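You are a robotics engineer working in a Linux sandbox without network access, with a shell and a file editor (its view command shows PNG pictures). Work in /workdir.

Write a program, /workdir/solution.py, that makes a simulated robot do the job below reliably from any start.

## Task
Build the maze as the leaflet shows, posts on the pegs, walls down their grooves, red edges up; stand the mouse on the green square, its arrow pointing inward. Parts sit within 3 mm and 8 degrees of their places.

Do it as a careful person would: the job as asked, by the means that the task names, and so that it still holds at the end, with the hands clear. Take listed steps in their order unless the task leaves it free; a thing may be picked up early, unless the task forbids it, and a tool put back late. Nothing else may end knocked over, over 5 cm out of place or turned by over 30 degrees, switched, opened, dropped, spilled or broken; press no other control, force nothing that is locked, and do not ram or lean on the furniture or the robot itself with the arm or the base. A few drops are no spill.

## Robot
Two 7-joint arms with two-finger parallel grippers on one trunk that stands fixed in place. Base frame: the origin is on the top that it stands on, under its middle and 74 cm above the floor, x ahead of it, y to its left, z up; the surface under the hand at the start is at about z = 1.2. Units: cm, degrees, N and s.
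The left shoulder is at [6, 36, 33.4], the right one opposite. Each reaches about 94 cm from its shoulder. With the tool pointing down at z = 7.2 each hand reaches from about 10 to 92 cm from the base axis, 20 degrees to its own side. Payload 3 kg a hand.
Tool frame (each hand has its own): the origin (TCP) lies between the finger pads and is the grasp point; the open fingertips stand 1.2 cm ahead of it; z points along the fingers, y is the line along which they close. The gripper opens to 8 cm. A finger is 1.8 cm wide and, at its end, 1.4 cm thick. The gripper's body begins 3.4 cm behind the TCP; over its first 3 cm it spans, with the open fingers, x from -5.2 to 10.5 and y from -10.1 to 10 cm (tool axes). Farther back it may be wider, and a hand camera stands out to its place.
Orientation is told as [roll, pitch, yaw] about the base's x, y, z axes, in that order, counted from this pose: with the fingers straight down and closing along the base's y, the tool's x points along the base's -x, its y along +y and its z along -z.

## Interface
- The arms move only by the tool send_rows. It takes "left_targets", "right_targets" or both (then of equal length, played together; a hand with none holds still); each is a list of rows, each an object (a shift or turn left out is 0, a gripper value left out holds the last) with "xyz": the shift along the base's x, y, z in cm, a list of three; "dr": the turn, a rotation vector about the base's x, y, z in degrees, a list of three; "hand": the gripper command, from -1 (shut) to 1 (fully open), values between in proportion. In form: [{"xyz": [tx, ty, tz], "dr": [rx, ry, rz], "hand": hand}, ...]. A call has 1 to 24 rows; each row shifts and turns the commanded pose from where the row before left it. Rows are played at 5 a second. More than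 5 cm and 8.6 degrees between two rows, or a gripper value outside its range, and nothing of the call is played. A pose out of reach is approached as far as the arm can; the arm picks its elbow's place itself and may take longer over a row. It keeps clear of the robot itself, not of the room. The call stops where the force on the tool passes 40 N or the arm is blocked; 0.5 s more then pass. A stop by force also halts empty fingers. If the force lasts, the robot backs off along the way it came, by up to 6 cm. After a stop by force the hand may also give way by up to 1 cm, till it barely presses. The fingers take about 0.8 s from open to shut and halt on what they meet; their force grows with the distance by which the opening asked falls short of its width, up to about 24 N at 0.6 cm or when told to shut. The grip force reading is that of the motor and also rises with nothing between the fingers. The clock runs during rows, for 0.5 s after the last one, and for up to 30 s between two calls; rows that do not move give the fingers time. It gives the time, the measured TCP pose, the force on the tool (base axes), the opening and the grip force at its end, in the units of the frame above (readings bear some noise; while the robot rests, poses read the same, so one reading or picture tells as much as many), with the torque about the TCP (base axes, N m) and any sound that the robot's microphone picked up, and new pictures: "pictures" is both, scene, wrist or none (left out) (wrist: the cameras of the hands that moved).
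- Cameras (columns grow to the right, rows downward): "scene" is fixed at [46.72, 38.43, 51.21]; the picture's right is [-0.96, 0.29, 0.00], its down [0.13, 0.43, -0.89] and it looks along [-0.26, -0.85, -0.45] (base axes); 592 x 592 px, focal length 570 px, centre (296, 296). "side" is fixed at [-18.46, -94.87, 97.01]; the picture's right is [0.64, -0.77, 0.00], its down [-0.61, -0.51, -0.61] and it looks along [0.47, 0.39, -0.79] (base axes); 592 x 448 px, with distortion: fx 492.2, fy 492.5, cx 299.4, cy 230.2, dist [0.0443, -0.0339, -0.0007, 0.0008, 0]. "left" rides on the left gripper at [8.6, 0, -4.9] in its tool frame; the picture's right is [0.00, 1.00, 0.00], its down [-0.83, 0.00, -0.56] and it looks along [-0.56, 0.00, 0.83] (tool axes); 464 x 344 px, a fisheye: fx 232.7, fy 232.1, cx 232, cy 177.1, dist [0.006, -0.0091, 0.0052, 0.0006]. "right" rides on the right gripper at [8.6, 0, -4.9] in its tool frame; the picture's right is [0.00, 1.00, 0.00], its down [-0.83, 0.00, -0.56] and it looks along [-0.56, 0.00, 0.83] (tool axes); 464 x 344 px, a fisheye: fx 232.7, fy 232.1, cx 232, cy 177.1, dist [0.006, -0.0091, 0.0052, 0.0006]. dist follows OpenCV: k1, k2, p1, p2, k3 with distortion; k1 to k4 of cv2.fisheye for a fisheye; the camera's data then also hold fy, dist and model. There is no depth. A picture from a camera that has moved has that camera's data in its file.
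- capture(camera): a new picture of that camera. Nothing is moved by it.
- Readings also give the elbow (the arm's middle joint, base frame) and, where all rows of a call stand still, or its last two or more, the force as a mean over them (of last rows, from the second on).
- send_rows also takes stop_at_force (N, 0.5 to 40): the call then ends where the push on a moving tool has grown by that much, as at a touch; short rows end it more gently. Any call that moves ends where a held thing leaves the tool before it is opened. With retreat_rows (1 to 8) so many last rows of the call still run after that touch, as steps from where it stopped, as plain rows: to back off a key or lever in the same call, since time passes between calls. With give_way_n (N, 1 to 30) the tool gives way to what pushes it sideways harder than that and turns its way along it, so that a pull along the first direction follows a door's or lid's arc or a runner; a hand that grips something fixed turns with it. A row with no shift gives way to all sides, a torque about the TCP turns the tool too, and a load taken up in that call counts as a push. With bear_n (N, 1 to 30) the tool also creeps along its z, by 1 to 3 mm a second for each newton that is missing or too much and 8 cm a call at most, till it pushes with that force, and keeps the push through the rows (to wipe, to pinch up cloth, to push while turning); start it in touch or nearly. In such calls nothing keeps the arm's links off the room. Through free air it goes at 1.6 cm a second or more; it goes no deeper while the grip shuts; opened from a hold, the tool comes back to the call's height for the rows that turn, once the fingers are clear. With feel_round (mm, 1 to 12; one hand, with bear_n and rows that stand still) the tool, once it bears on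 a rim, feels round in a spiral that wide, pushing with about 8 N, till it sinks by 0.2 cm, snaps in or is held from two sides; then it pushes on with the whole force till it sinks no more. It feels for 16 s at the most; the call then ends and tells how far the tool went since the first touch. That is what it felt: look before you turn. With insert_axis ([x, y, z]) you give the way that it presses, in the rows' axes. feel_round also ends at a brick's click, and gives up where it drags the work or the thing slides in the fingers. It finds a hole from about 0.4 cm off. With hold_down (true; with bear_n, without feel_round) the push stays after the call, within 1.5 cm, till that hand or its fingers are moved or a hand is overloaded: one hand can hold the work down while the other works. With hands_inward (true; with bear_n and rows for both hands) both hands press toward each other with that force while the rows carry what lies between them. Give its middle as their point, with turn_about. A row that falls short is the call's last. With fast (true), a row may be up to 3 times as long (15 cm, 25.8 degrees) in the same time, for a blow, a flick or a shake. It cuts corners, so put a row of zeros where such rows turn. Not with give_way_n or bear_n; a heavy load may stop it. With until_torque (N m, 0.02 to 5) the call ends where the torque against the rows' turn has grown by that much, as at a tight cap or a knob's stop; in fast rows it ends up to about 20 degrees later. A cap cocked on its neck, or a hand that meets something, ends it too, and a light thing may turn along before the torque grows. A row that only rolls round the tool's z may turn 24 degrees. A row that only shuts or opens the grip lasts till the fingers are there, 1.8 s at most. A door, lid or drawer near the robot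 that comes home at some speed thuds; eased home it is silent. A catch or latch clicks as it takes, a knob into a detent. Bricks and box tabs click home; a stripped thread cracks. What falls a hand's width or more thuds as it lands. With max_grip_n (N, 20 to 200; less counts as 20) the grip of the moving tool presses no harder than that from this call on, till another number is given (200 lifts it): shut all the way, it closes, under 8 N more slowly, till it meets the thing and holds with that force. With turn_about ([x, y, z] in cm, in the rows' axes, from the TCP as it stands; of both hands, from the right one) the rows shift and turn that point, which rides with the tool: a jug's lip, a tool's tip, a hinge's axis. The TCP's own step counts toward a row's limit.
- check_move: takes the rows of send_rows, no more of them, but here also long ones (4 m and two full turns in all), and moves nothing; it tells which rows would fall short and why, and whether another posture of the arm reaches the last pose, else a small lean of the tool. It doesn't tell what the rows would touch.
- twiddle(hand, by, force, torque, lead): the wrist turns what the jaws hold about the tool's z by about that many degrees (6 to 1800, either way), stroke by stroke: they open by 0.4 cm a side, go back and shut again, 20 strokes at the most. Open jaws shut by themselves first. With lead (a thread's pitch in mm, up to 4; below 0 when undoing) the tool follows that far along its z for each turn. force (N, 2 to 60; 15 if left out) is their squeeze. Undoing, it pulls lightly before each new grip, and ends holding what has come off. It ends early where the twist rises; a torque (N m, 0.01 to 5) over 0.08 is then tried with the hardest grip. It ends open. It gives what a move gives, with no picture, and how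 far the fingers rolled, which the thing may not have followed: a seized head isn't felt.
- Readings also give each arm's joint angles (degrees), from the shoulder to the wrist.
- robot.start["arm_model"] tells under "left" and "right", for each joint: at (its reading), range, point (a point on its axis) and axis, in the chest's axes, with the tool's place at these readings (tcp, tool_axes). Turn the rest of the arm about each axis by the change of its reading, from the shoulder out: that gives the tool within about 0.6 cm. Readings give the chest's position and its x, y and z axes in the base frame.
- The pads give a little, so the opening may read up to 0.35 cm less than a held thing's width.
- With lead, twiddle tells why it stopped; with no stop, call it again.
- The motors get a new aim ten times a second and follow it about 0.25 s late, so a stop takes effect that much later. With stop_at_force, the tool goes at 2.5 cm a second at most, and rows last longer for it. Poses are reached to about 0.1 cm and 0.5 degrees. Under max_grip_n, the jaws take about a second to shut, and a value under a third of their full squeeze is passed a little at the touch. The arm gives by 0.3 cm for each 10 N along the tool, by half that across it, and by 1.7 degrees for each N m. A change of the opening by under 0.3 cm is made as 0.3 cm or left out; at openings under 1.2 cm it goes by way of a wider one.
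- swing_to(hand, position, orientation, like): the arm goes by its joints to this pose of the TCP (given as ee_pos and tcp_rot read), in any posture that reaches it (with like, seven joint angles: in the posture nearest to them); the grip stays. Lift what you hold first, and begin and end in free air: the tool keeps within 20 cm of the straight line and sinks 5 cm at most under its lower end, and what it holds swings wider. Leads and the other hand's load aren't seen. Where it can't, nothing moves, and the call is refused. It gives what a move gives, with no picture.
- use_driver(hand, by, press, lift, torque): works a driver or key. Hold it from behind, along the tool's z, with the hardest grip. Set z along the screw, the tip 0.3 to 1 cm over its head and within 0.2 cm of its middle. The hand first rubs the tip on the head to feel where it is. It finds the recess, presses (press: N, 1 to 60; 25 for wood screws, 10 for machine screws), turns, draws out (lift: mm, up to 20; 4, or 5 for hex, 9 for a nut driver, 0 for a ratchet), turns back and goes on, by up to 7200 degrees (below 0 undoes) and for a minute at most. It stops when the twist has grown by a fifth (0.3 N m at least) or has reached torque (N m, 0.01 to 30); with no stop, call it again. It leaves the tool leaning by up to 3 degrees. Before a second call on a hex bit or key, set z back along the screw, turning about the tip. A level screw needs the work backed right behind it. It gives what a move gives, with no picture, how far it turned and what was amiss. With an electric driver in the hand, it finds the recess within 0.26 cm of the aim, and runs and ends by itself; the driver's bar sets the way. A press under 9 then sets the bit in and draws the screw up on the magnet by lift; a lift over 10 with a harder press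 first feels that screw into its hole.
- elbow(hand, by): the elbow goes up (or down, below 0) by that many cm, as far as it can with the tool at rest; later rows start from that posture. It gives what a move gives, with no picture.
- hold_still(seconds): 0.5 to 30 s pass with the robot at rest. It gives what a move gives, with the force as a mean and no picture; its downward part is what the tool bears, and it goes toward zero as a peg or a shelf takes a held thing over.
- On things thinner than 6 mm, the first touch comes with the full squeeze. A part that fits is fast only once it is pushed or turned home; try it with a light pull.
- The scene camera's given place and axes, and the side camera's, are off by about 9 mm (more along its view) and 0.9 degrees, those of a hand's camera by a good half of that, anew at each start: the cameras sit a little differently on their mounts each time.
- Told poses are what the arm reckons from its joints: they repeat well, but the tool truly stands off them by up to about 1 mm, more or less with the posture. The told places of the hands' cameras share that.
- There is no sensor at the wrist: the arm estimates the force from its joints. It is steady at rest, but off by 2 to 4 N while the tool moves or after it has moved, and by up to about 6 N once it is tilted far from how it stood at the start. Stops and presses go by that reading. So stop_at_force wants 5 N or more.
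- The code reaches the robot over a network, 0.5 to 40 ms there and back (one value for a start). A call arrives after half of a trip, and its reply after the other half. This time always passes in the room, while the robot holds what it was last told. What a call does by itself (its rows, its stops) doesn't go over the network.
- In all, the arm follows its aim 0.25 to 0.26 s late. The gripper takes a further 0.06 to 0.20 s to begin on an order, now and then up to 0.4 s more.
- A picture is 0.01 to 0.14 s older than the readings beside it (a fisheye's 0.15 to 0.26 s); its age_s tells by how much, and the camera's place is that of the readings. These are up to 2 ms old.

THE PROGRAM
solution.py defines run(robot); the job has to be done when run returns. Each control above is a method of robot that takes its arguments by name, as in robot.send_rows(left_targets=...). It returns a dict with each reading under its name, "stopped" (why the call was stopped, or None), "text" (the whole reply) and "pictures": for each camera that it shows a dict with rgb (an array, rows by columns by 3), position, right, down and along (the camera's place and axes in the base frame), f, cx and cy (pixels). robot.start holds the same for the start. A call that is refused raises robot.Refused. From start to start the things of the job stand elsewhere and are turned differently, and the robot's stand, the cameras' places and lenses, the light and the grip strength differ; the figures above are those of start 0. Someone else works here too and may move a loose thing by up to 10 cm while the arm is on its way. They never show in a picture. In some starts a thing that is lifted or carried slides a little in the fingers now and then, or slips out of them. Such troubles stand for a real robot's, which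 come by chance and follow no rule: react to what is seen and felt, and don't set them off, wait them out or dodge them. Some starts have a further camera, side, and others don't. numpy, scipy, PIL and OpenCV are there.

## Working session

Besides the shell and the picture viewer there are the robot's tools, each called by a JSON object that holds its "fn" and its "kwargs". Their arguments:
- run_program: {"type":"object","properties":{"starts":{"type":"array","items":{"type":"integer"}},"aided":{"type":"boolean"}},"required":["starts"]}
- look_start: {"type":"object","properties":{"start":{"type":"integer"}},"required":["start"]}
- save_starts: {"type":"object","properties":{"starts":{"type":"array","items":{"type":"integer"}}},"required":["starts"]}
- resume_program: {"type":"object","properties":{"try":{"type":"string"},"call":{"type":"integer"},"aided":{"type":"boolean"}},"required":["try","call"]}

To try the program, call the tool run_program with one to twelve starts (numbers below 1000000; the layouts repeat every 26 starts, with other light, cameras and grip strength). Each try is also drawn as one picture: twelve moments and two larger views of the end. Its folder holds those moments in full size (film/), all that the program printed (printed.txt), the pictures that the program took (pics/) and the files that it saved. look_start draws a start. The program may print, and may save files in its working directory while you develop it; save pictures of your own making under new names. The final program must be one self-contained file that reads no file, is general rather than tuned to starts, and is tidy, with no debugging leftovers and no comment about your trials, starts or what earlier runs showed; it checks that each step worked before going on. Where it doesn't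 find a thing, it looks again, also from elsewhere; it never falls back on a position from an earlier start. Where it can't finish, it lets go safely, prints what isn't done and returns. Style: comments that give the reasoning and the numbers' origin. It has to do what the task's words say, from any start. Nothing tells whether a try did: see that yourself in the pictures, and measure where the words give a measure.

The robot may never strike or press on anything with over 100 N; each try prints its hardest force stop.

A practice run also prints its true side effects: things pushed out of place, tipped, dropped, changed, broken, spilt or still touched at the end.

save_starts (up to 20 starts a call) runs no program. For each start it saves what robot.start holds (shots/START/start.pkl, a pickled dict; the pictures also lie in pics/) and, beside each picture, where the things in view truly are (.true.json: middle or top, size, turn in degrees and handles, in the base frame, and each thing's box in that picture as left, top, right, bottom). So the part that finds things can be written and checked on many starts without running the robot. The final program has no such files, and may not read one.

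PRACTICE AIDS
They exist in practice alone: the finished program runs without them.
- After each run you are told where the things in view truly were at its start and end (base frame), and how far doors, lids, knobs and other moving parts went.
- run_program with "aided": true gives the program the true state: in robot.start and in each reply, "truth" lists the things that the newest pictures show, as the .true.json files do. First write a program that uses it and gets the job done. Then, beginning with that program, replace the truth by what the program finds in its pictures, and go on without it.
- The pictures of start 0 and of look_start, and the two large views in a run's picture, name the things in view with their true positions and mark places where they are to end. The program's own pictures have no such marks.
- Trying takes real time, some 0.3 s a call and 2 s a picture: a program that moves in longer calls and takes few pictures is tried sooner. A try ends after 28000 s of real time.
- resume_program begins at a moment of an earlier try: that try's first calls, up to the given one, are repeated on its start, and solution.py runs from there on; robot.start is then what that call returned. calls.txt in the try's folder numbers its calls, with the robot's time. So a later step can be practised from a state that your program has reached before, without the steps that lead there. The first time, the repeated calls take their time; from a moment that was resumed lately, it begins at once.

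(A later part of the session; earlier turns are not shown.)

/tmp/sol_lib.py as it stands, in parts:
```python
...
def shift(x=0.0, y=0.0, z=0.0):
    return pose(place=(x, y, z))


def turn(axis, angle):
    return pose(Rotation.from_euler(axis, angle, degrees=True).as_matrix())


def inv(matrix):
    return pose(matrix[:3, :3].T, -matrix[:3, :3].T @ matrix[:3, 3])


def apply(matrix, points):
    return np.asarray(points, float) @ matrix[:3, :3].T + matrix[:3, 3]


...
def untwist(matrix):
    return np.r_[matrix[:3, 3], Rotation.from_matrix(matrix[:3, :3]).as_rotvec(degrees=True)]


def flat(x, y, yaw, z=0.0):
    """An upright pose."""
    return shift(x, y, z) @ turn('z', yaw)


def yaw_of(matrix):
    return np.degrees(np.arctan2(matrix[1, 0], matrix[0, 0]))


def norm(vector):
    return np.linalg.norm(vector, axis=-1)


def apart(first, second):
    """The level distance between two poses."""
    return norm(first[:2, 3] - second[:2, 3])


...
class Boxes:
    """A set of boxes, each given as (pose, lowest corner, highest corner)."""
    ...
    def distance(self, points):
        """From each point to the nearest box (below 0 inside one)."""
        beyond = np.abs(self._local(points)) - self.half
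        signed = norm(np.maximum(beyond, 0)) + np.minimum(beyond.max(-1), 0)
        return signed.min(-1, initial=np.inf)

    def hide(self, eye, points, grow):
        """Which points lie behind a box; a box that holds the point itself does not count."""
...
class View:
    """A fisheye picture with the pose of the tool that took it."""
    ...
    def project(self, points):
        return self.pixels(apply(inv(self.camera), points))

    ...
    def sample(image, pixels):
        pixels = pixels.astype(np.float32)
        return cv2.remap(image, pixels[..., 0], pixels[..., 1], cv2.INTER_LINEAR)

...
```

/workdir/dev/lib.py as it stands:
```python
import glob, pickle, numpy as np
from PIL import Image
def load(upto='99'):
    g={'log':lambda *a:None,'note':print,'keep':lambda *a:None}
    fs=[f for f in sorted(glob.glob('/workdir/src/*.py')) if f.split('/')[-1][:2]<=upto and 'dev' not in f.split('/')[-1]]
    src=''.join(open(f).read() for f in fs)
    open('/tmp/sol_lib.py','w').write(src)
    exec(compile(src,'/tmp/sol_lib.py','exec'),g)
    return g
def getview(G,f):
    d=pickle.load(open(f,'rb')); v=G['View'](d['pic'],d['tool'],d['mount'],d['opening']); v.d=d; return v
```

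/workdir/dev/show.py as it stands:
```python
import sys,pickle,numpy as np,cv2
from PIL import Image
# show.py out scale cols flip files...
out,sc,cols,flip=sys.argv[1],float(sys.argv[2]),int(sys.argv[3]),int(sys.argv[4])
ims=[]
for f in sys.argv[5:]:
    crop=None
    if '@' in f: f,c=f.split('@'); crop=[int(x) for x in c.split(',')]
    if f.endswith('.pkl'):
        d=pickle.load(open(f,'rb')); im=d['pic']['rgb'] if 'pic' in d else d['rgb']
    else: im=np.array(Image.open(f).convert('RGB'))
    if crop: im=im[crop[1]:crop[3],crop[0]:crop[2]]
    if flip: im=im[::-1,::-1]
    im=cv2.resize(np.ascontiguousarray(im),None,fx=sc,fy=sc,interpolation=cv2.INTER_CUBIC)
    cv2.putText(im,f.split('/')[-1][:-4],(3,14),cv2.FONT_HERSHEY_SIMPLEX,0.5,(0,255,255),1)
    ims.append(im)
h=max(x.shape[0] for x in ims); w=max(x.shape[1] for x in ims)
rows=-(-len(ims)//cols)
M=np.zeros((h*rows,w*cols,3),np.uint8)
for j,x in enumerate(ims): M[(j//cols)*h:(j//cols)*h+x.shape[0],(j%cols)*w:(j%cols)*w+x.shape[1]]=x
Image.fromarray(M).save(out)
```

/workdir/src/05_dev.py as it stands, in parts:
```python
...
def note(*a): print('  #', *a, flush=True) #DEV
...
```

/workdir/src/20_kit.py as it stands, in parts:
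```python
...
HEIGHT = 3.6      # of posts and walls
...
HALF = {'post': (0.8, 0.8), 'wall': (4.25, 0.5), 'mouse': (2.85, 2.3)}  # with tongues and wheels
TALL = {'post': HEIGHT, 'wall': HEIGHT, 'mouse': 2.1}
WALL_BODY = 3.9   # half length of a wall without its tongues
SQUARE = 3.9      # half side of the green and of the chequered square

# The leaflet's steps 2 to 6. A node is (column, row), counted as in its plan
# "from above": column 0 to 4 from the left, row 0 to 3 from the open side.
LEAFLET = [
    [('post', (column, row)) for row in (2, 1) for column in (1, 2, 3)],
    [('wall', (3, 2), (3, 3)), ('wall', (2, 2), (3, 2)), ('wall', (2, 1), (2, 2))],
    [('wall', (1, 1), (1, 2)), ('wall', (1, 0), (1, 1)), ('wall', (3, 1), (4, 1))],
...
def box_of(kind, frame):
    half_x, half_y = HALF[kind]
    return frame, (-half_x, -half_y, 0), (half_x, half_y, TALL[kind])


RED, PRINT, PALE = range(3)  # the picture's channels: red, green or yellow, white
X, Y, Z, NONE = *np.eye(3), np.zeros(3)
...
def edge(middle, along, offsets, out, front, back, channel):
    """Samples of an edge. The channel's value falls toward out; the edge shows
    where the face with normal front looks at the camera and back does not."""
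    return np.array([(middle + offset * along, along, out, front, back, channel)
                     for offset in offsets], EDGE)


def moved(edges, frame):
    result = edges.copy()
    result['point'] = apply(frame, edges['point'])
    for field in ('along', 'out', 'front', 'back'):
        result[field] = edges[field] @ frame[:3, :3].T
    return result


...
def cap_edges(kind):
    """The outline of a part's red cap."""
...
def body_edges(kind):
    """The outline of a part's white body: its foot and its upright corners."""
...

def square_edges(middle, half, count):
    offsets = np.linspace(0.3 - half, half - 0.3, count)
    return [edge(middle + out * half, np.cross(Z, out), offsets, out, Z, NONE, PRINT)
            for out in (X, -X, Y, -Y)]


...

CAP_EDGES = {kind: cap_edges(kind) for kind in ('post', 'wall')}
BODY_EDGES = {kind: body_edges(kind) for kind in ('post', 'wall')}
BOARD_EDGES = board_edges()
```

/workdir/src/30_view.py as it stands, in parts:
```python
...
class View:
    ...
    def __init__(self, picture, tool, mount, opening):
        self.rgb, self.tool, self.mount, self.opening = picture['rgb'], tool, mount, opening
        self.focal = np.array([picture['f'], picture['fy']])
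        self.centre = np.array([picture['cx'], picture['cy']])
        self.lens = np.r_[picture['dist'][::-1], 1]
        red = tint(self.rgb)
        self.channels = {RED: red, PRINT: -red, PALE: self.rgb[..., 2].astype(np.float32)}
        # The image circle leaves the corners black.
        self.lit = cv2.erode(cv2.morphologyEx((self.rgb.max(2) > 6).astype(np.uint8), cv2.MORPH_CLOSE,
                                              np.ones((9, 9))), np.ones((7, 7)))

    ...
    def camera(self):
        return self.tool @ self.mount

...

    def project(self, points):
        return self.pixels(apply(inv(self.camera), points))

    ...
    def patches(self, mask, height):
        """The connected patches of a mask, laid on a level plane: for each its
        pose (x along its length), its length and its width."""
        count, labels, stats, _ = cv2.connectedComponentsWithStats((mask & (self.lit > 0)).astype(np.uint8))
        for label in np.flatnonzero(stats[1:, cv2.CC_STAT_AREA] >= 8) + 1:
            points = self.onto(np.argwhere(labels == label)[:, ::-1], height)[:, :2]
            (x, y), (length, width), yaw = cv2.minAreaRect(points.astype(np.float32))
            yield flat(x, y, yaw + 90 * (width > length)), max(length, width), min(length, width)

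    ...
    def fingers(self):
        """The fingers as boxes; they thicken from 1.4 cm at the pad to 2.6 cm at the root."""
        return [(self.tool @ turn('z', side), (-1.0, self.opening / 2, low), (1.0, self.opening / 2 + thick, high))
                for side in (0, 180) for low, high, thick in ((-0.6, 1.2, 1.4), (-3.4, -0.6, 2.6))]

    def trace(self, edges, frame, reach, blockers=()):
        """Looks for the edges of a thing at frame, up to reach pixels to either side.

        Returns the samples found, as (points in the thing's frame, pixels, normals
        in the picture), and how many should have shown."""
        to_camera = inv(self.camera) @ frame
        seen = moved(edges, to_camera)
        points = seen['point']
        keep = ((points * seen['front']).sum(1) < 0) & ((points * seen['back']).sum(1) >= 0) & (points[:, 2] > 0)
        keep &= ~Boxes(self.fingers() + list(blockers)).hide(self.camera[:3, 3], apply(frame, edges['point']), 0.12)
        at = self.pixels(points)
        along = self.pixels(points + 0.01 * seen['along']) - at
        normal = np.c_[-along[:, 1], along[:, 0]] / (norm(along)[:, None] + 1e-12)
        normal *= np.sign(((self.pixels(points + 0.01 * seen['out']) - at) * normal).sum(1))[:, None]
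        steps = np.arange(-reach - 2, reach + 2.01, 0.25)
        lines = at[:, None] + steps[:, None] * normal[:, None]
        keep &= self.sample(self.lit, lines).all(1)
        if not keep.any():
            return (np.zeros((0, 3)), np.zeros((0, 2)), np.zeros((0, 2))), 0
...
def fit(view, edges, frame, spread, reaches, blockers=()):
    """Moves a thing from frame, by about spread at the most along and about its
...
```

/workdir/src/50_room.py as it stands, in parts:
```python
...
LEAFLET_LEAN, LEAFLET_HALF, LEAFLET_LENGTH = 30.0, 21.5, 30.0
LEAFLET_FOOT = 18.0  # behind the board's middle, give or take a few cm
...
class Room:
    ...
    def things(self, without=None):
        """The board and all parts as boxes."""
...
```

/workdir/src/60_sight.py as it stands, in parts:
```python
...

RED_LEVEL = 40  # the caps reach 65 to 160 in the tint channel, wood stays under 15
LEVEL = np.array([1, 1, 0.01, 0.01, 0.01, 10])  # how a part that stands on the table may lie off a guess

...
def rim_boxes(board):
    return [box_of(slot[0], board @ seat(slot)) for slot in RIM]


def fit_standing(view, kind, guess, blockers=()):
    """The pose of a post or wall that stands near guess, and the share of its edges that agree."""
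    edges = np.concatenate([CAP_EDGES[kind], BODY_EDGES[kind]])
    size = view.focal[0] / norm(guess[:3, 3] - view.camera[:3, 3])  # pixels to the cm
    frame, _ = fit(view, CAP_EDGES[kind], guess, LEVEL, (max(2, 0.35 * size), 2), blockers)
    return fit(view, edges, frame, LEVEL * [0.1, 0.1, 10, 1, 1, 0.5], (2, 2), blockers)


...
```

View /workdir/view/a.png

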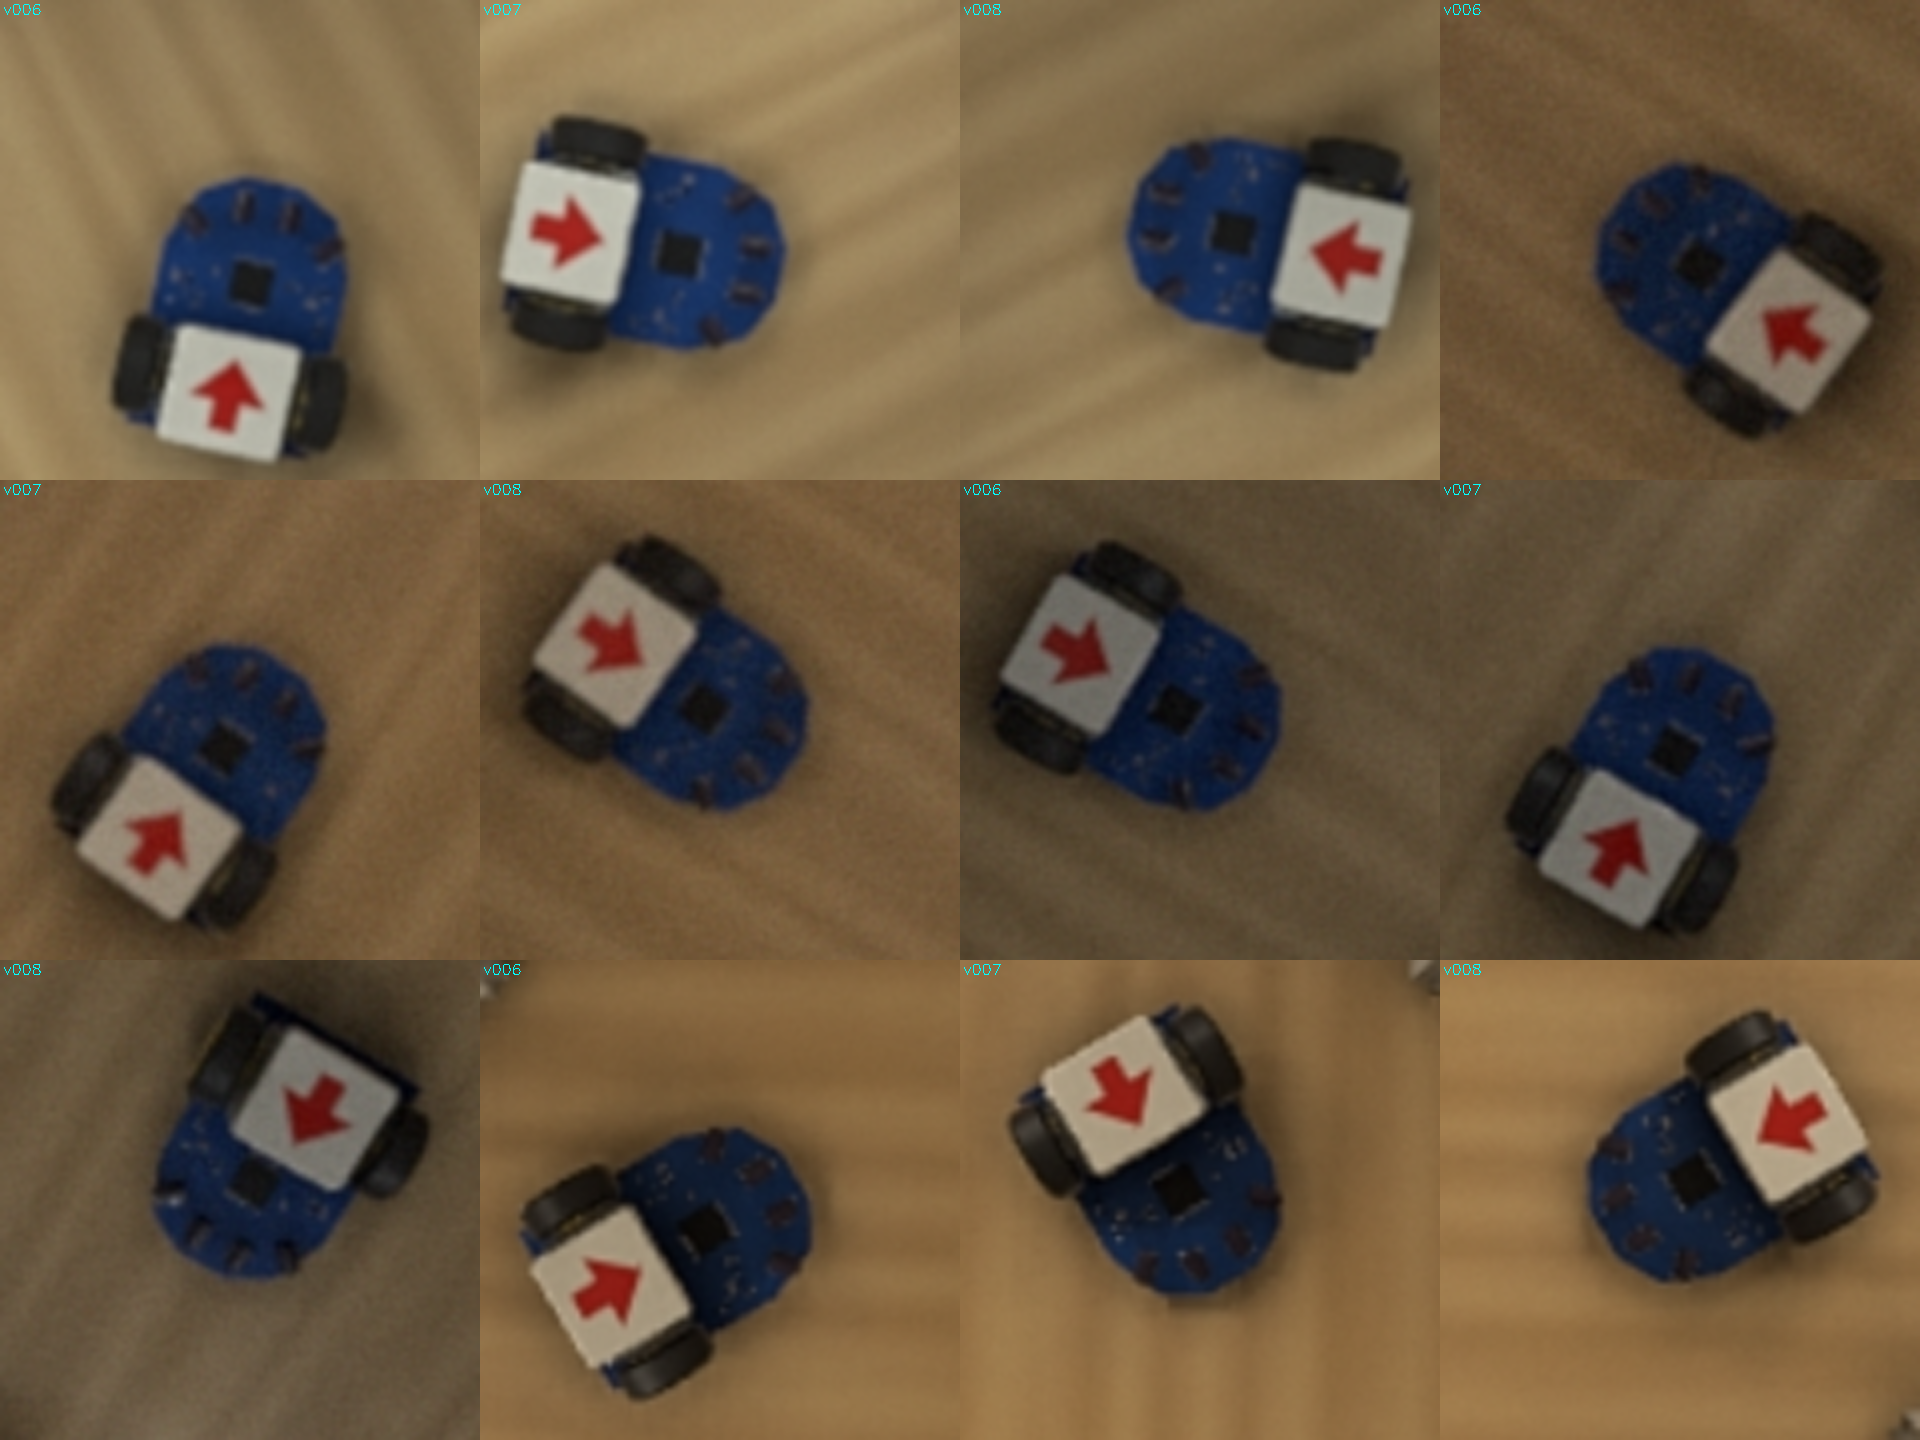

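```bash
cd /workdir && cat > dev/t6.py <<'E'
import sys; sys.path.insert(0,'dev')
from lib import *
G=load('60'); globals().update(G)
M={21:(7.9,-73.1,-42),12:(28.9,-68.9,-5),25:(34.4,-55.2,0),0:(7.3,-73.3,-149)}
rows=[]
for z in (0.4,2.15):
  ims=[]
  for s,(x,y,a) in M.items():
    acc=0
    for n in (6,7,8):
        v=getview(G,f'runs/008_start{s}/v00{n}.pkl')
        g=np.stack(np.meshgrid(np.linspace(-4,4,401),np.linspace(4,-4,401)),-1)
        P=apply(flat(x,y,a+90),np.dstack([g,np.full((401,401),z)]))
        acc=acc+View.sample(v.rgb,v.project(P)).astype(float)
    im=(acc/3*1.4).clip(0,255).astype(np.uint8)
    im[::50,::3]=(0,255,255); im[::3,::50]=(0,255,255)
    ims.append(im)
  rows.append(np.hstack(ims))
Image.fromarray(np.vstack(rows)).save('view/a.png')
E
python dev/t6.py; python dev/show.py view/b.png 7 3 0 shots/2/pics/000_right.png@310,15,390,85 shots/4/pics/000_right.png@225,135,305,205 shots/12/pics/000_right.png; python - <<'E'
import json,glob
for i in range(26):
    for f in glob.glob(f'/workdir/shots/{i}/pics/*scene.true.json'):
        for t in json.load(open(f))['things']:
            if 'mouse' in t['name'] and t['box'][2]-t['box'][0]>45: print(i,t)
E
```

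```text
Traceback (most recent call last):
  File "<stdin>", line 5, in <module>
KeyError: 'box'
```

View /workdir/view/a.png

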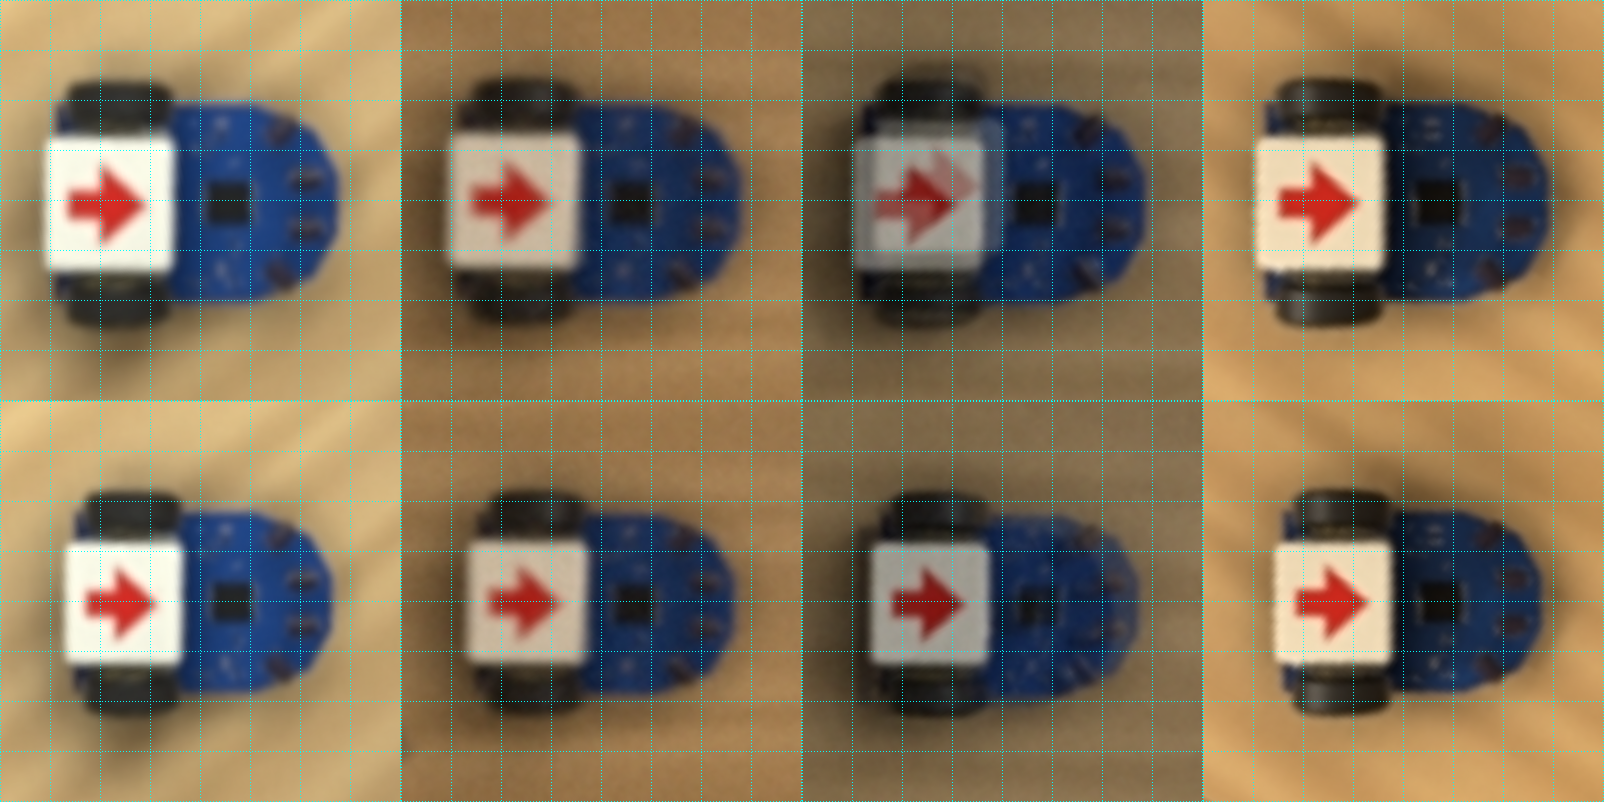

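```bash
cd /workdir && python - <<'E'
import json,glob,cv2,numpy as np
from PIL import Image
L=[]
for i in range(26):
    for f in glob.glob(f'/workdir/shots/{i}/pics/*scene.true.json'):
        for t in json.load(open(f))['things']:
            if 'mouse' in t['name']:
                k=[k for k in t if 'box' in k or 'pix' in k or 'px' in k][0]; b=t[k]; L.append((b[2]-b[0],i,b,t))
L.sort(key=lambda a:-a[0]); print(L[0][3])
ims=[]
for w,i,b,t in L[:8]:
    im=np.array(Image.open(glob.glob(f'shots/{i}/pics/*scene.png')[0]).convert('RGB')); cx,cy=(b[0]+b[2])//2,(b[1]+b[3])//2
    c=cv2.getRectSubPix(im,(90,70),(float(cx),float(cy))); ims.append(cv2.resize((c*1.4).clip(0,255).astype(np.uint8),None,fx=5,fy=5,interpolation=cv2.INTER_CUBIC))
Image.fromarray(np.vstack([np.hstack(ims[:4]),np.hstack(ims[4:])])).save('view/a.png')
E
```

```text
Traceback (most recent call last):
  File "<stdin>", line 8, in <module>
IndexError: list index out of range
```

View /workdir/view/a.png

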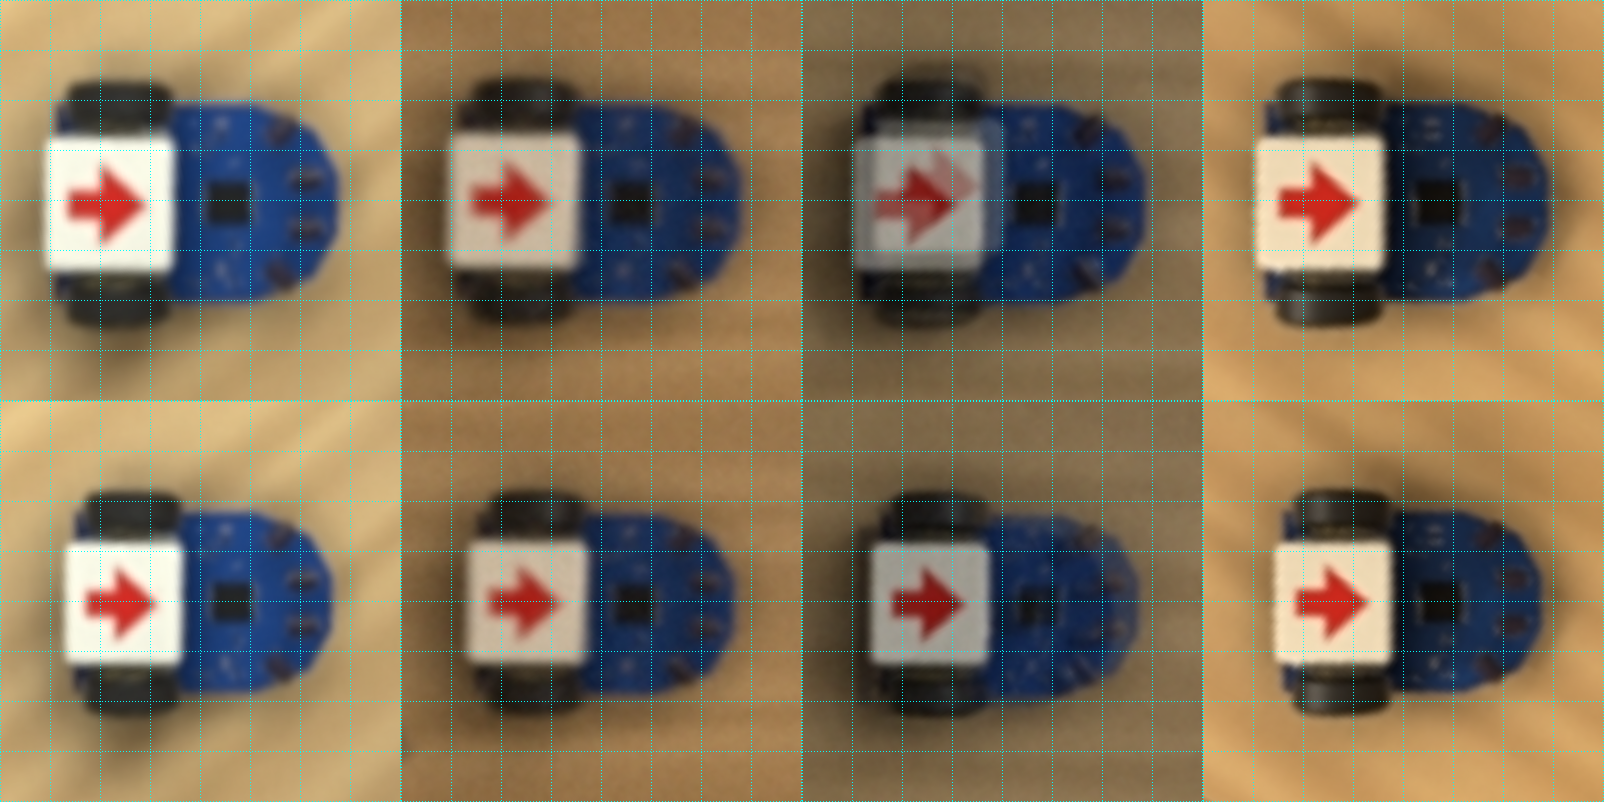

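```bash
cd /workdir && python - <<'E'
import json,glob
d=json.load(open(glob.glob('/workdir/shots/0/pics/*scene.true.json')[0]))
print(d.keys()); print([t for t in d['things'] if 'mouse' in t['name']]); print({k:str(v)[:300] for k,v in d.items() if k!='things'})
E
cat > dev/t7.py <<'E'
import sys; sys.path.insert(0,'dev')
from lib import *; from truth import *
import cv2
L=[]
for i in range(26):
    s=pickle.load(open(f'shots/{i}/start.pkl','rb')); p=s['pictures']['scene']
    k,x,y,a=[t for t in things(i) if t[0]=='mouse'][0]
    d=np.array([x,y,1])-p['position']; z=d@p['along']; u,v=p['cx']+p['f']*(d@p['right'])/z,p['cy']+p['f']*(d@p['down'])/z
    if 30<u<560 and 30<v<560 and z>0: L.append((z,u,v,p['rgb']))
L.sort(key=lambda a:a[0])
ims=[cv2.resize((cv2.getRectSubPix(im,(90,70),(u,v))*1.5).clip(0,255).astype(np.uint8),None,fx=5,fy=5,interpolation=cv2.INTER_CUBIC) for z,u,v,im in L[:8]]
Image.fromarray(np.vstack([np.hstack(ims[:4]),np.hstack(ims[4:])])).save('view/a.png')
E
python dev/t7.py
```

```text
dict_keys(['time_s', 'things'])
[{'name': 'robot mouse', 'centre': [7.3, -73.3, 1.1], 'size': [4.6, 5.7, 2.1], 'yaw': -149.0, 'tilt': 0, 'foot_top_z': [0.0, 2.1], 'box': [304, 249, 332, 264]}]
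{'time_s': '0.0'}
```

View /workdir/view/a.png

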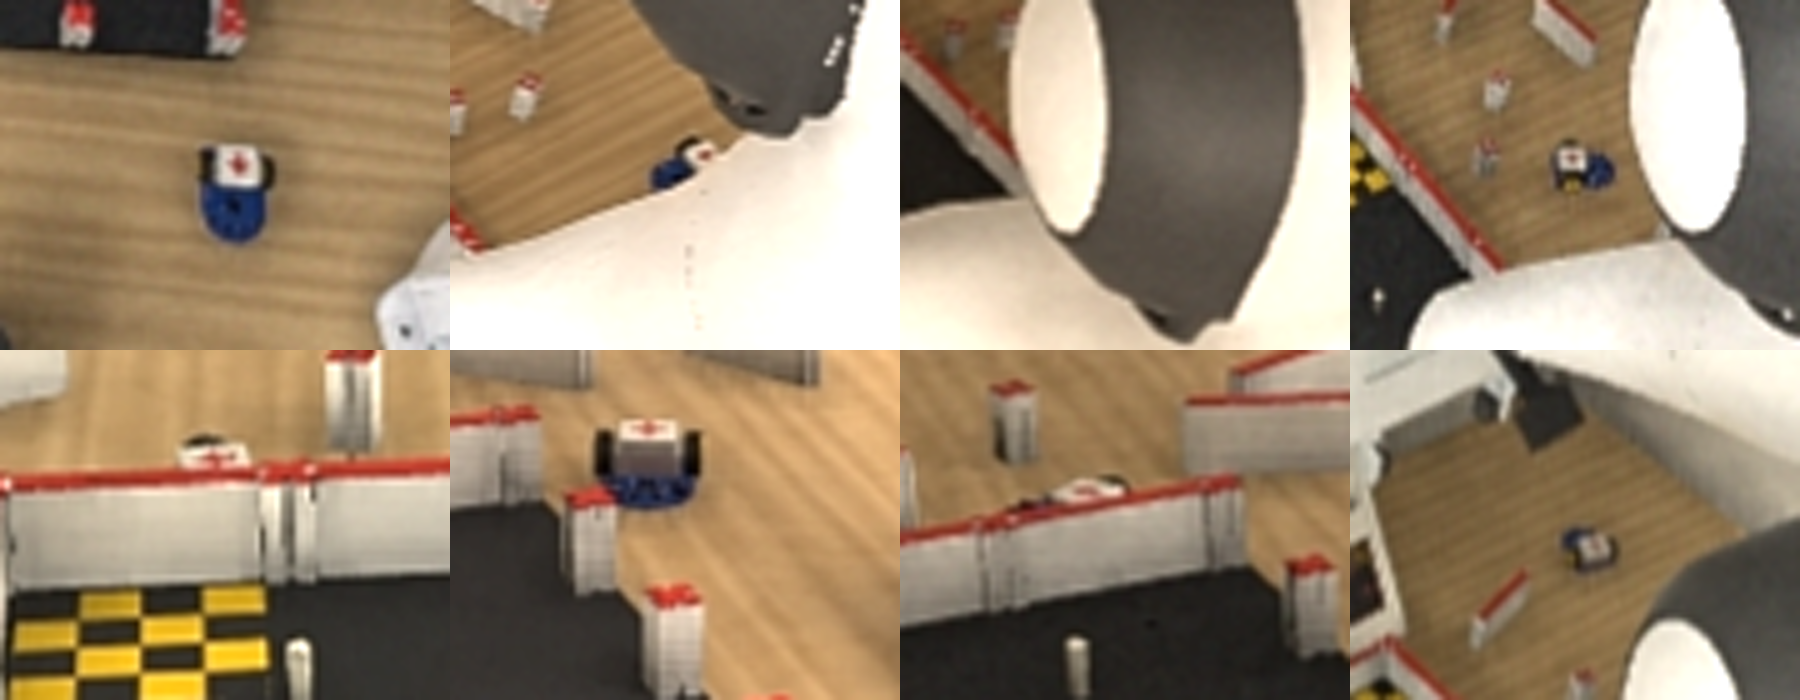

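```bash
cd /workdir && python - <<'E'
s=open('src/20_kit.py').read()
s=s.replace('''SQUARE = 3.9      # half side of the green and of the chequered square
''','''SQUARE = 3.9      # half side of the green and of the chequered square
# The mouse is held by the block between its wheels, which bears a white label with the arrow.
BLOCK_AT, BLOCK_HALF = -1.47, 1.18
ARROW = [(-2.25, -0.25), (-1.65, -0.25), (-1.65, -0.72), (-0.8, 0), (-1.65, 0.72), (-1.65, 0.25), (-2.25, 0.25)]
WIDTH = {'post': 1.6, 'wall': 1.0, 'mouse': 2 * BLOCK_HALF}  # between the fingers
ALIKE = {'post': (0, 90, 180, 270), 'wall': (0, 180), 'mouse': (0,)}  # turns that change nothing
''')
s=s.replace('''def square_edges(middle, half, count):
    offsets = np.linspace(0.3 - half, half - 0.3, count)
    return [edge(middle + out * half, np.cross(Z, out), offsets, out, Z, NONE, PRINT)
            for out in (X, -X, Y, -Y)]
''','''def square_edges(middle, half, count, channel=PRINT):
    offsets = np.linspace(0.3 - half, half - 0.3, count)
    return [edge(middle + out * half, np.cross(Z, out), offsets, out, Z, NONE, channel)
            for out in (X, -X, Y, -Y)]


def label_edges():
    """The outlines of the mouse's label and of its arrow."""
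    top = TALL['mouse'] * Z
    edges = square_edges(BLOCK_AT * X + top, BLOCK_HALF, 7, PALE)
    corners = np.c_[ARROW, np.zeros(len(ARROW))] + top
    for first, second in zip(corners, np.roll(corners, -1, 0)):
        length = norm(second - first)
        along = (second - first) / length
        offsets = (-0.2, 0, 0.2) if length > 1 else (0,)
        edges.append(edge((first + second) / 2, along, offsets, np.cross(along, Z), Z, NONE, RED))
    return np.concatenate(edges)
''')
s=s.replace('''CAP_EDGES = {kind: cap_edges(kind) for kind in ('post', 'wall')}
BODY_EDGES = {kind: body_edges(kind) for kind in ('post', 'wall')}
''','''TOP_EDGES = {'post': cap_edges('post'), 'wall': cap_edges('wall'), 'mouse': label_edges()}
ALL_EDGES = {kind: top if kind == 'mouse' else np.concatenate([top, body_edges(kind)])
             for kind, top in TOP_EDGES.items()}
''')
open('src/20_kit.py','w').write(s)

s=open('src/30_view.py').read()
s=s.replace('''    def trace(self, edges, frame, reach, blockers=()):''','''    def shows(self, points, blockers):
        """Which points lie within the picture with nothing before them."""
        seen = apply(inv(self.camera), points)
        inside = (seen[:, 2] > 0) & (self.sample(self.lit, self.pixels(seen)[None])[0] > 0)
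        return inside & ~Boxes(self.fingers() + list(blockers)).hide(self.camera[:3, 3], points, 0.12)

    def trace(self, edges, frame, reach, blockers=()):''')
s=s.replace('''        keep = ((points * seen['front']).sum(1) < 0) & ((points * seen['back']).sum(1) >= 0) & (points[:, 2] > 0)
        keep &= ~Boxes(self.fingers() + list(blockers)).hide(self.camera[:3, 3], apply(frame, edges['point']), 0.12)
''','''        keep = ((points * seen['front']).sum(1) < 0) & ((points * seen['back']).sum(1) >= 0)
        keep &= self.shows(apply(frame, edges['point']), blockers)
''')
s=s.replace('''        self.channels = {RED: red, PRINT: -red, PALE: self.rgb[..., 2].astype(np.float32)}
''','''        self.channels = {RED: red, PRINT: -red, PALE: self.rgb[..., 2].astype(np.float32)}
        # Even small, blurred caps reach 30 in that channel; wood and blue stay under 12.
        self.reds = (cv2.GaussianBlur(red, (0, 0), 0.8) > 20).astype(np.uint8)
''')
s=s.replace("cv2.connectedComponentsWithStats((mask & (self.lit > 0)).astype(np.uint8))","cv2.connectedComponentsWithStats(mask.astype(np.uint8) & self.lit)")
s=s.replace("count, labels, stats, _ = cv2.conn","_, labels, stats, _ = cv2.conn")
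s=s.replace('''    def project(self, points):''','''    def scale(self, frame):
        """Pixels to the cm at a thing."""
        return self.focal[0] / norm(frame[:3, 3] - self.camera[:3, 3])

    def project(self, points):''')
open('src/30_view.py','w').write(s)

s=open('src/60_sight.py').read()
s=s[:s.index('def fit_standing')]
s=s.replace('''RED_LEVEL = 40  # the caps reach 65 to 160 in the tint channel, wood stays under 15
''','')
s+='''def fit_standing(view, kind, guess, blockers):
    """The pose of a part that stands near guess, and the share of its top's edges that agree."""
    return fit(view, TOP_EDGES[kind], guess, LEVEL, (max(2, 0.35 * view.scale(guess)), 2, 2), blockers)


def outline(kind, frame, margin=0.0):
    """Points round the top of a part."""
    half_x, half_y = np.add(HALF[kind], margin)
    return apply(frame, [(x * half_x, y * half_y, TALL[kind]) for x in (-1, -0.5, 0, 0.5, 1) for y in (-1, 1)])


def guess_standing(view):
    """Red patches of a cap's size, and red marks beside a blue patch, as (kind, poses to try)."""
    red, _, blue = cv2.GaussianBlur(view.rgb, (0, 0), 0.8).astype(float).transpose(2, 0, 1)
    noses = [frame for frame, length, width in view.patches(blue > 1.4 * red + 6, 0.5) if 1.5 < width and length < 8]
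    for frame, length, width in view.patches(view.reds, TALL['mouse']):
        for nose in noses:
            if 0.7 < width and length < 2.8 and 1.2 < apart(frame, nose) < 3.6:
                yaw = np.degrees(np.arctan2(*(nose - frame)[1::-1, 3]))
                yield 'mouse', [flat(*frame[:2, 3], yaw + more) @ shift(x=-BLOCK_AT) for more in (0, -20, 20)]
    for frame, length, width in view.patches(view.reds, HEIGHT):
        blur = 2 / view.scale(frame)
        if 7 < length < 9.5 + blur and width < 1.7 + blur:
            yield 'wall', [frame]
        elif 1.0 < width and length < 2.4 + blur:
            yield 'post', [frame @ turn('z', yaw) for yaw in (0, 30, 60)]  # too small for its patch to tell its turn


def find_standing(view, wanted, blockers):
    """The parts that stand on the table, in full view at places that are wanted, as (kind, pose)."""
    found = []
    for kind, guesses in guess_standing(view):
        # The mouse's arrow, or a piece of a wall's cap, must not pass for a post.
        taken = Boxes(box_of(*each) for each in found).distance(guesses[0][:3, 3] + Z) < 0.3
        margin = 0.3 if kind == 'post' else -1.0 if kind == 'mouse' else -0.3
        if not taken and wanted(guesses[0]) and view.shows(outline(kind, guesses[0], margin), blockers).all():
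            frame, share = max((fit_standing(view, kind, guess, blockers) for guess in guesses), key=lambda result: result[1])
            note('  seen', kind, frame[:2, 3].round(2), round(yaw_of(frame), 1), round(share, 2)) #DEV
            if share > 0.6:
                found.append((kind, frame))
    return found


def find_leaflet(view, board):
    """The leaflet's frame, from where its sides stand out against the wood; or None."""
    guess = board @ shift(x=LEAFLET_FOOT)
    lean, across, up = turn('y', LEAFLET_LEAN), np.arange(-32, 32, 0.2), np.linspace(2, 12, 11)
    pixels = view.project(apply(guess @ lean, [[(0, y, z) for y in across] for z in up]))
    red, _, blue = view.sample(view.rgb, pixels).astype(float).transpose(2, 0, 1)
    paper = np.median(blue / (red + 1), 0)  # white, grey and black have twice the wood's share of blue
    span, rim = round(2 * LEAFLET_HALF / 0.2), 8
    step = np.convolve(paper, np.repeat([1, -1], rim), 'same')
    start = rim + np.argmax(step[rim:-span - rim] - step[span + rim:-rim])
    guess = guess @ shift(y=across[start] + LEAFLET_HALF)
    edges = moved(np.concatenate([edge(side * LEAFLET_HALF, Z, np.linspace(1, 13, 25), side, -X, NONE, PALE)
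                                  for side in (Y, -Y)]), lean)
    frame, share = fit(view, edges, guess, [1, 1, 0.01, 0.01, 0.01, 1], (6, 4, 2, 2), rim_boxes(board))
    note('leaflet', untwist(inv(board) @ frame).round(2), round(share, 2)) #DEV
    return frame if share > 0.5 else None
'''
open('src/60_sight.py','w').write(s)
E
cat > dev/t8.py <<'E'
import sys; sys.path.insert(0,'dev')
from lib import *; from truth import *
G=load('60'); globals().update(G); G['note']=lambda *a:None
import time
for s in (6,21,12,25,0,9):
    T=things(s); got={}
    fs=sorted(glob.glob(f'runs/008_start{s}/v*.pkl'))
    mounts={}
    for f in fs: d=pickle.load(open(f,'rb')); mounts[d['side']]=d['mount']
    B=flat(36.4,YC[s]+.4,0)
    for f in fs:
        v=getview(G,f); v.mount=mounts[v.d['side']]; t0=time.time()
        def wanted(fr):
            x,y=fr[:2,3]-B[:2,3]
            return (abs(x)>16 or abs(y)>21) and not (x>16 and abs(y)<22) and -40<x<39 and abs(y)<60
        R=find_standing(v,wanted,[])
        out=[]
        for k,fr in R:
            j=min(range(len(T)),key=lambda j:np.hypot(T[j][1]-fr[0,3],T[j][2]-fr[1,3])); t=T[j]
            per={'post':90,'wall':180,'mouse':360}[k]
            e=np.hypot(t[1]-fr[0,3],t[2]-fr[1,3]); a=(yaw_of(fr)-t[3]-(90 if k=='mouse' else 0)+per/2)%per-per/2
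            got[j]=1
            out.append(f"{k[0]}{'!' if k!=t[0] or e>1 else ''}{e:.2f}/{a:.0f}")
        print(s,f[-8:-4],' '.join(out),f'{time.time()-t0:.1f}s')
    print('missing',[T[j] for j in range(len(T)) if j not in got])
E
python dev/t8.py
```

```text
6 v001 m0.07/-1 w0.13/-1 w0.13/-1 p0.08/-1 p0.04/-1 p0.09/-1 w0.04/0 w0.07/0 w0.10/0 p0.12/1 p0.09/-0 w0.09/1 0.1s
6 v002 w0.12/-1 p0.13/-0 w0.21/-0 p0.11/-2 p0.10/0 w0.14/0 p0.10/2 w0.14/-0 0.1s
6 v003 w0.08/0 w0.03/0 p0.14/-5 w0.09/-0 p0.09/-1 w0.08/-0 0.1s
6 v004 m0.08/1 p0.17/1 w0.11/0 w0.10/0 p0.09/1 p0.14/-1 w0.03/-0 w0.15/0 p0.13/4 w0.24/-0 p0.11/-34 p0.10/42 0.1s
6 v005 w0.22/1 w0.20/0 w0.20/-0 w0.20/0 p0.64/12 p0.21/-0 0.1s
6 v006 m0.14/2 w0.19/0 w0.11/1 p0.16/-0 w0.13/-1 0.1s
6 v007 m0.11/1 w0.16/-0 w0.17/0 0.0s
6 v008 m0.19/1 w0.16/1 p0.22/-0 0.0s
6 v009 m0.17/1 w0.24/-0 w0.20/-0 p0.20/0 w0.23/-0 p0.18/0 p0.19/-1 w0.20/-0 0.1s
6 v010 w0.19/-0 p0.16/2 w0.21/0 p0.19/-0 w0.16/-1 p0.19/5 w0.11/0 0.1s
6 v011 m0.04/-2 p0.22/2 p0.29/1 p0.24/-1 p0.23/-2 w0.17/1 w0.21/0 w0.14/-0 w0.24/-0 p0.17/-3 w0.20/0 w0.11/-0 w0.24/-0 0.2s
missing []
21 v001 p0.05/2 w0.17/-0 w0.16/0 p0.15/1 w0.21/-0 p0.14/-2 w0.12/0 w0.20/0 0.1s
21 v002 p0.08/-0 p0.12/-2 w0.12/-0 w0.12/0 w0.17/0 w0.11/-0 p0.19/1 p0.21/-1 w0.20/0 w0.17/-0 0.1s
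21 v003 m0.08/-2 p0.13/-1 w0.18/0 p0.18/-1 p0.26/8 w0.18/-0 p0.16/-2 p0.11/2 w0.14/-0 w0.14/0 0.1s
21 v004 m0.08/-1 w0.25/0 w0.05/-1 w0.09/-0 w0.06/-1 p0.09/-2 w0.01/-0 p0.08/-1 p0.10/-1 0.1s
21 v005 w0.06/-0 w0.10/0 p0.07/1 w0.11/0 p0.34/-0 p0.05/-1 p0.14/1 w0.14/-0 p0.26/16 0.1s
21 v006 m0.13/-1 w0.17/0 p0.15/-0 p0.14/0 p0.08/0 0.1s
21 v007 m0.10/-0 p0.16/-0 0.0s
21 v008 m0.09/0 p0.09/-0 0.0s
21 v009 m0.22/-13 p0.08/1 w0.10/-0 w0.11/0 p0.12/-0 w0.08/0 p0.12/1 p0.11/1 0.1s
21 v010 w0.13/-0 p0.14/0 w0.14/0 p0.16/-0 p0.16/-0 p0.11/-2 0.1s
21 v011 w0.20/-0 w0.17/0 w0.19/-0 p0.22/-1 p0.18/1 w0.26/-0 w0.20/0 w0.15/0 0.1s
missing []
12 v001 w0.33/-1 p0.21/-4 w0.51/-1 p0.26/-8 p0.27/-3 w0.39/-0 p0.38/-3 w0.43/-1 w0.63/0 0.1s
12 v002 w0.22/-1 w0.75/0 w0.48/-1 p0.45/-1 w0.30/-1 p0.20/0 w0.41/-0 p0.41/-35 p0.45/2 p0.26/-2 p0.22/2 w0.40/-0 w0.39/0 w0.52/-1 w!1.01/-1 0.2s
12 v003 w0.38/-1 w0.51/-1 w0.27/-1 p0.24/-2 w0.30/-1 0.1s
12 v004 w0.70/-1 p0.63/30 w0.23/-0 p0.13/-1 w0.15/0 p0.03/-1 p0.09/1 w0.24/-1 w0.20/-0 0.1s
12 v005 w0.23/0 w0.09/-1 p0.15/-0 w0.05/-0 p0.07/-1 p0.13/-1 0.1s
12 v006 m0.10/0 p0.19/-1 p0.11/1 w0.13/-0 w0.11/0 0.1s
12 v007 m0.12/-1 w0.15/-1 p0.34/-1 p0.24/-1 w0.27/0 0.1s
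12 v008 m0.10/-1 w0.25/-2 w0.32/-0 p0.22/0 0.0s
12 v009 m0.27/4 p0.08/1 p0.04/4 w0.31/-1 w0.21/-1 p0.02/1 w0.13/-1 p0.22/-0 p0.31/0 0.1s
12 v010 p0.12/-1 0.0s
12 v011 p0.25/-1 w0.28/0 p0.36/0 w0.36/-1 p0.37/-1 p0.11/-2 p0.26/-1 0.1s
missing []
25 v001 m0.08/-1 w0.21/-0 w0.09/-1 p0.14/-4 p0.12/4 p0.11/-1 p0.10/-1 w0.18/-1 p0.25/-9 p0.06/0 w0.11/-1 w0.17/-1 w0.09/-0 w0.11/-0 w0.20/0 0.2s
25 v002 w0.19/0 w0.12/-1 p0.13/-1 0.0s
25 v003 p0.07/-1 w0.14/-0 w0.08/0 w0.32/1 p0.16/-1 p0.16/-11 0.1s
25 v004 m0.07/0 p0.03/-1 w0.04/-0 p0.08/1 w0.13/-1 p0.06/-0 w0.06/-0 p0.18/-5 w0.31/-1 w0.33/6 0.1s
25 v005 p0.05/-12 w0.14/-0 p0.05/41 w0.08/-1 w0.13/-1 w0.14/-0 p0.11/-3 p0.14/1 0.1s
25 v006 m0.10/-0 p0.09/-0 w0.16/-1 p0.18/0 p0.17/-1 0.1s
25 v007 m0.10/-1 w0.13/-1 p0.15/1 p0.15/-0 w0.06/-0 p0.09/0 w0.11/-0 0.1s
25 v008 m0.00/-0 w0.05/0 p0.04/0 w0.07/-0 0.1s
25 v009 w!2.31/0 w0.68/1 w!1.73/1 w0.53/-0 p!1.78/0 w0.62/-0 p!2.03/1 w!1.96/-0 p0.73/-1 p0.86/-1 0.1s
missing []
0 v001 p0.14/5 w0.08/-1 w0.07/0 p0.02/0 w0.10/0 w0.12/-0 p0.09/-0 0.1s
0 v002 w0.06/-0 w0.12/-0 w0.12/0 w0.19/-0 p0.13/1 p0.02/-1 w0.17/-1 w0.11/-0 p0.10/-1 p0.11/1 p0.13/1 0.1s
0 v003 p0.01/-0 p0.11/-1 p0.15/1 w0.18/-0 p0.19/1 w0.27/-1 0.1s
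0 v004 p0.12/-43 w0.06/-0 p0.12/1 p0.12/-0 w0.08/-1 w0.18/-0 p0.16/-0 0.1s
0 v005 w0.16/0 w0.16/-1 w0.13/0 w0.18/-0 w0.14/0 p0.08/1 w0.28/0 0.1s
0 v006 m0.09/0 p0.12/1 w0.14/-1 w0.09/0 0.0s
0 v007 m0.12/-0 w0.09/0 p0.08/0 w0.14/-0 0.0s
0 v008 m0.02/-0 w0.08/-1 p0.06/0 0.0s
0 v009 w0.07/0 p0.09/-0 p0.16/2 p0.14/0 w0.07/-0 w0.11/-0 0.1s
0 v010 w0.08/-0 w0.10/0 p0.08/-1 w0.07/-0 w0.20/0 0.0s
0 v011 w0.14/0 p0.19/1 w0.13/-0 p0.13/0 w0.11/0 p0.09/-1 w0.05/-1 p0.27/-32 0.1s
0 v012 w0.19/-1 w0.17/-0 w0.21/0 w0.20/0 p0.17/-1 0.1s
missing []
9 v001 m0.15/-0 p0.11/2 w0.13/-1 p0.22/-26 p0.09/-15 w0.18/0 w0.21/-2 w0.14/-1 p0.27/-0 w0.27/0 p0.25/0 p0.26/-1 w0.22/-0 0.2s
9 v002 p0.28/-0 p0.28/-1 w0.16/-1 w0.24/-1 p0.23/2 w0.24/0 p0.13/-2 w0.07/-1 p0.09/1 p0.07/0 w0.63/-1 0.1s
9 v003 w0.13/-0 p0.17/-2 0.1s
9 v004 m0.09/1 w0.19/-1 p0.21/-1 p0.22/1 p0.20/1 w0.13/-1 w0.21/0 p0.12/10 w0.04/-1 p0.07/-39 0.1s
9 v005 w0.18/1 w0.04/-0 w0.09/-0 p0.06/-1 p0.14/0 w0.17/-1 w0.31/3 p0.24/-0 0.1s
9 v006 w0.07/-1 p0.06/-1 w0.01/-0 p0.04/0 0.1s
9 v007 m0.25/-3 w0.05/0 p0.32/0 0.1s
9 v008 p0.21/2 w0.15/-1 w0.27/-1 w0.09/-1 p0.36/1 p0.08/0 p0.34/5 w0.35/0 p0.35/-2 w0.03/-1 0.1s
missing [('wall', 50.8, -39.7, 82.0)]
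```

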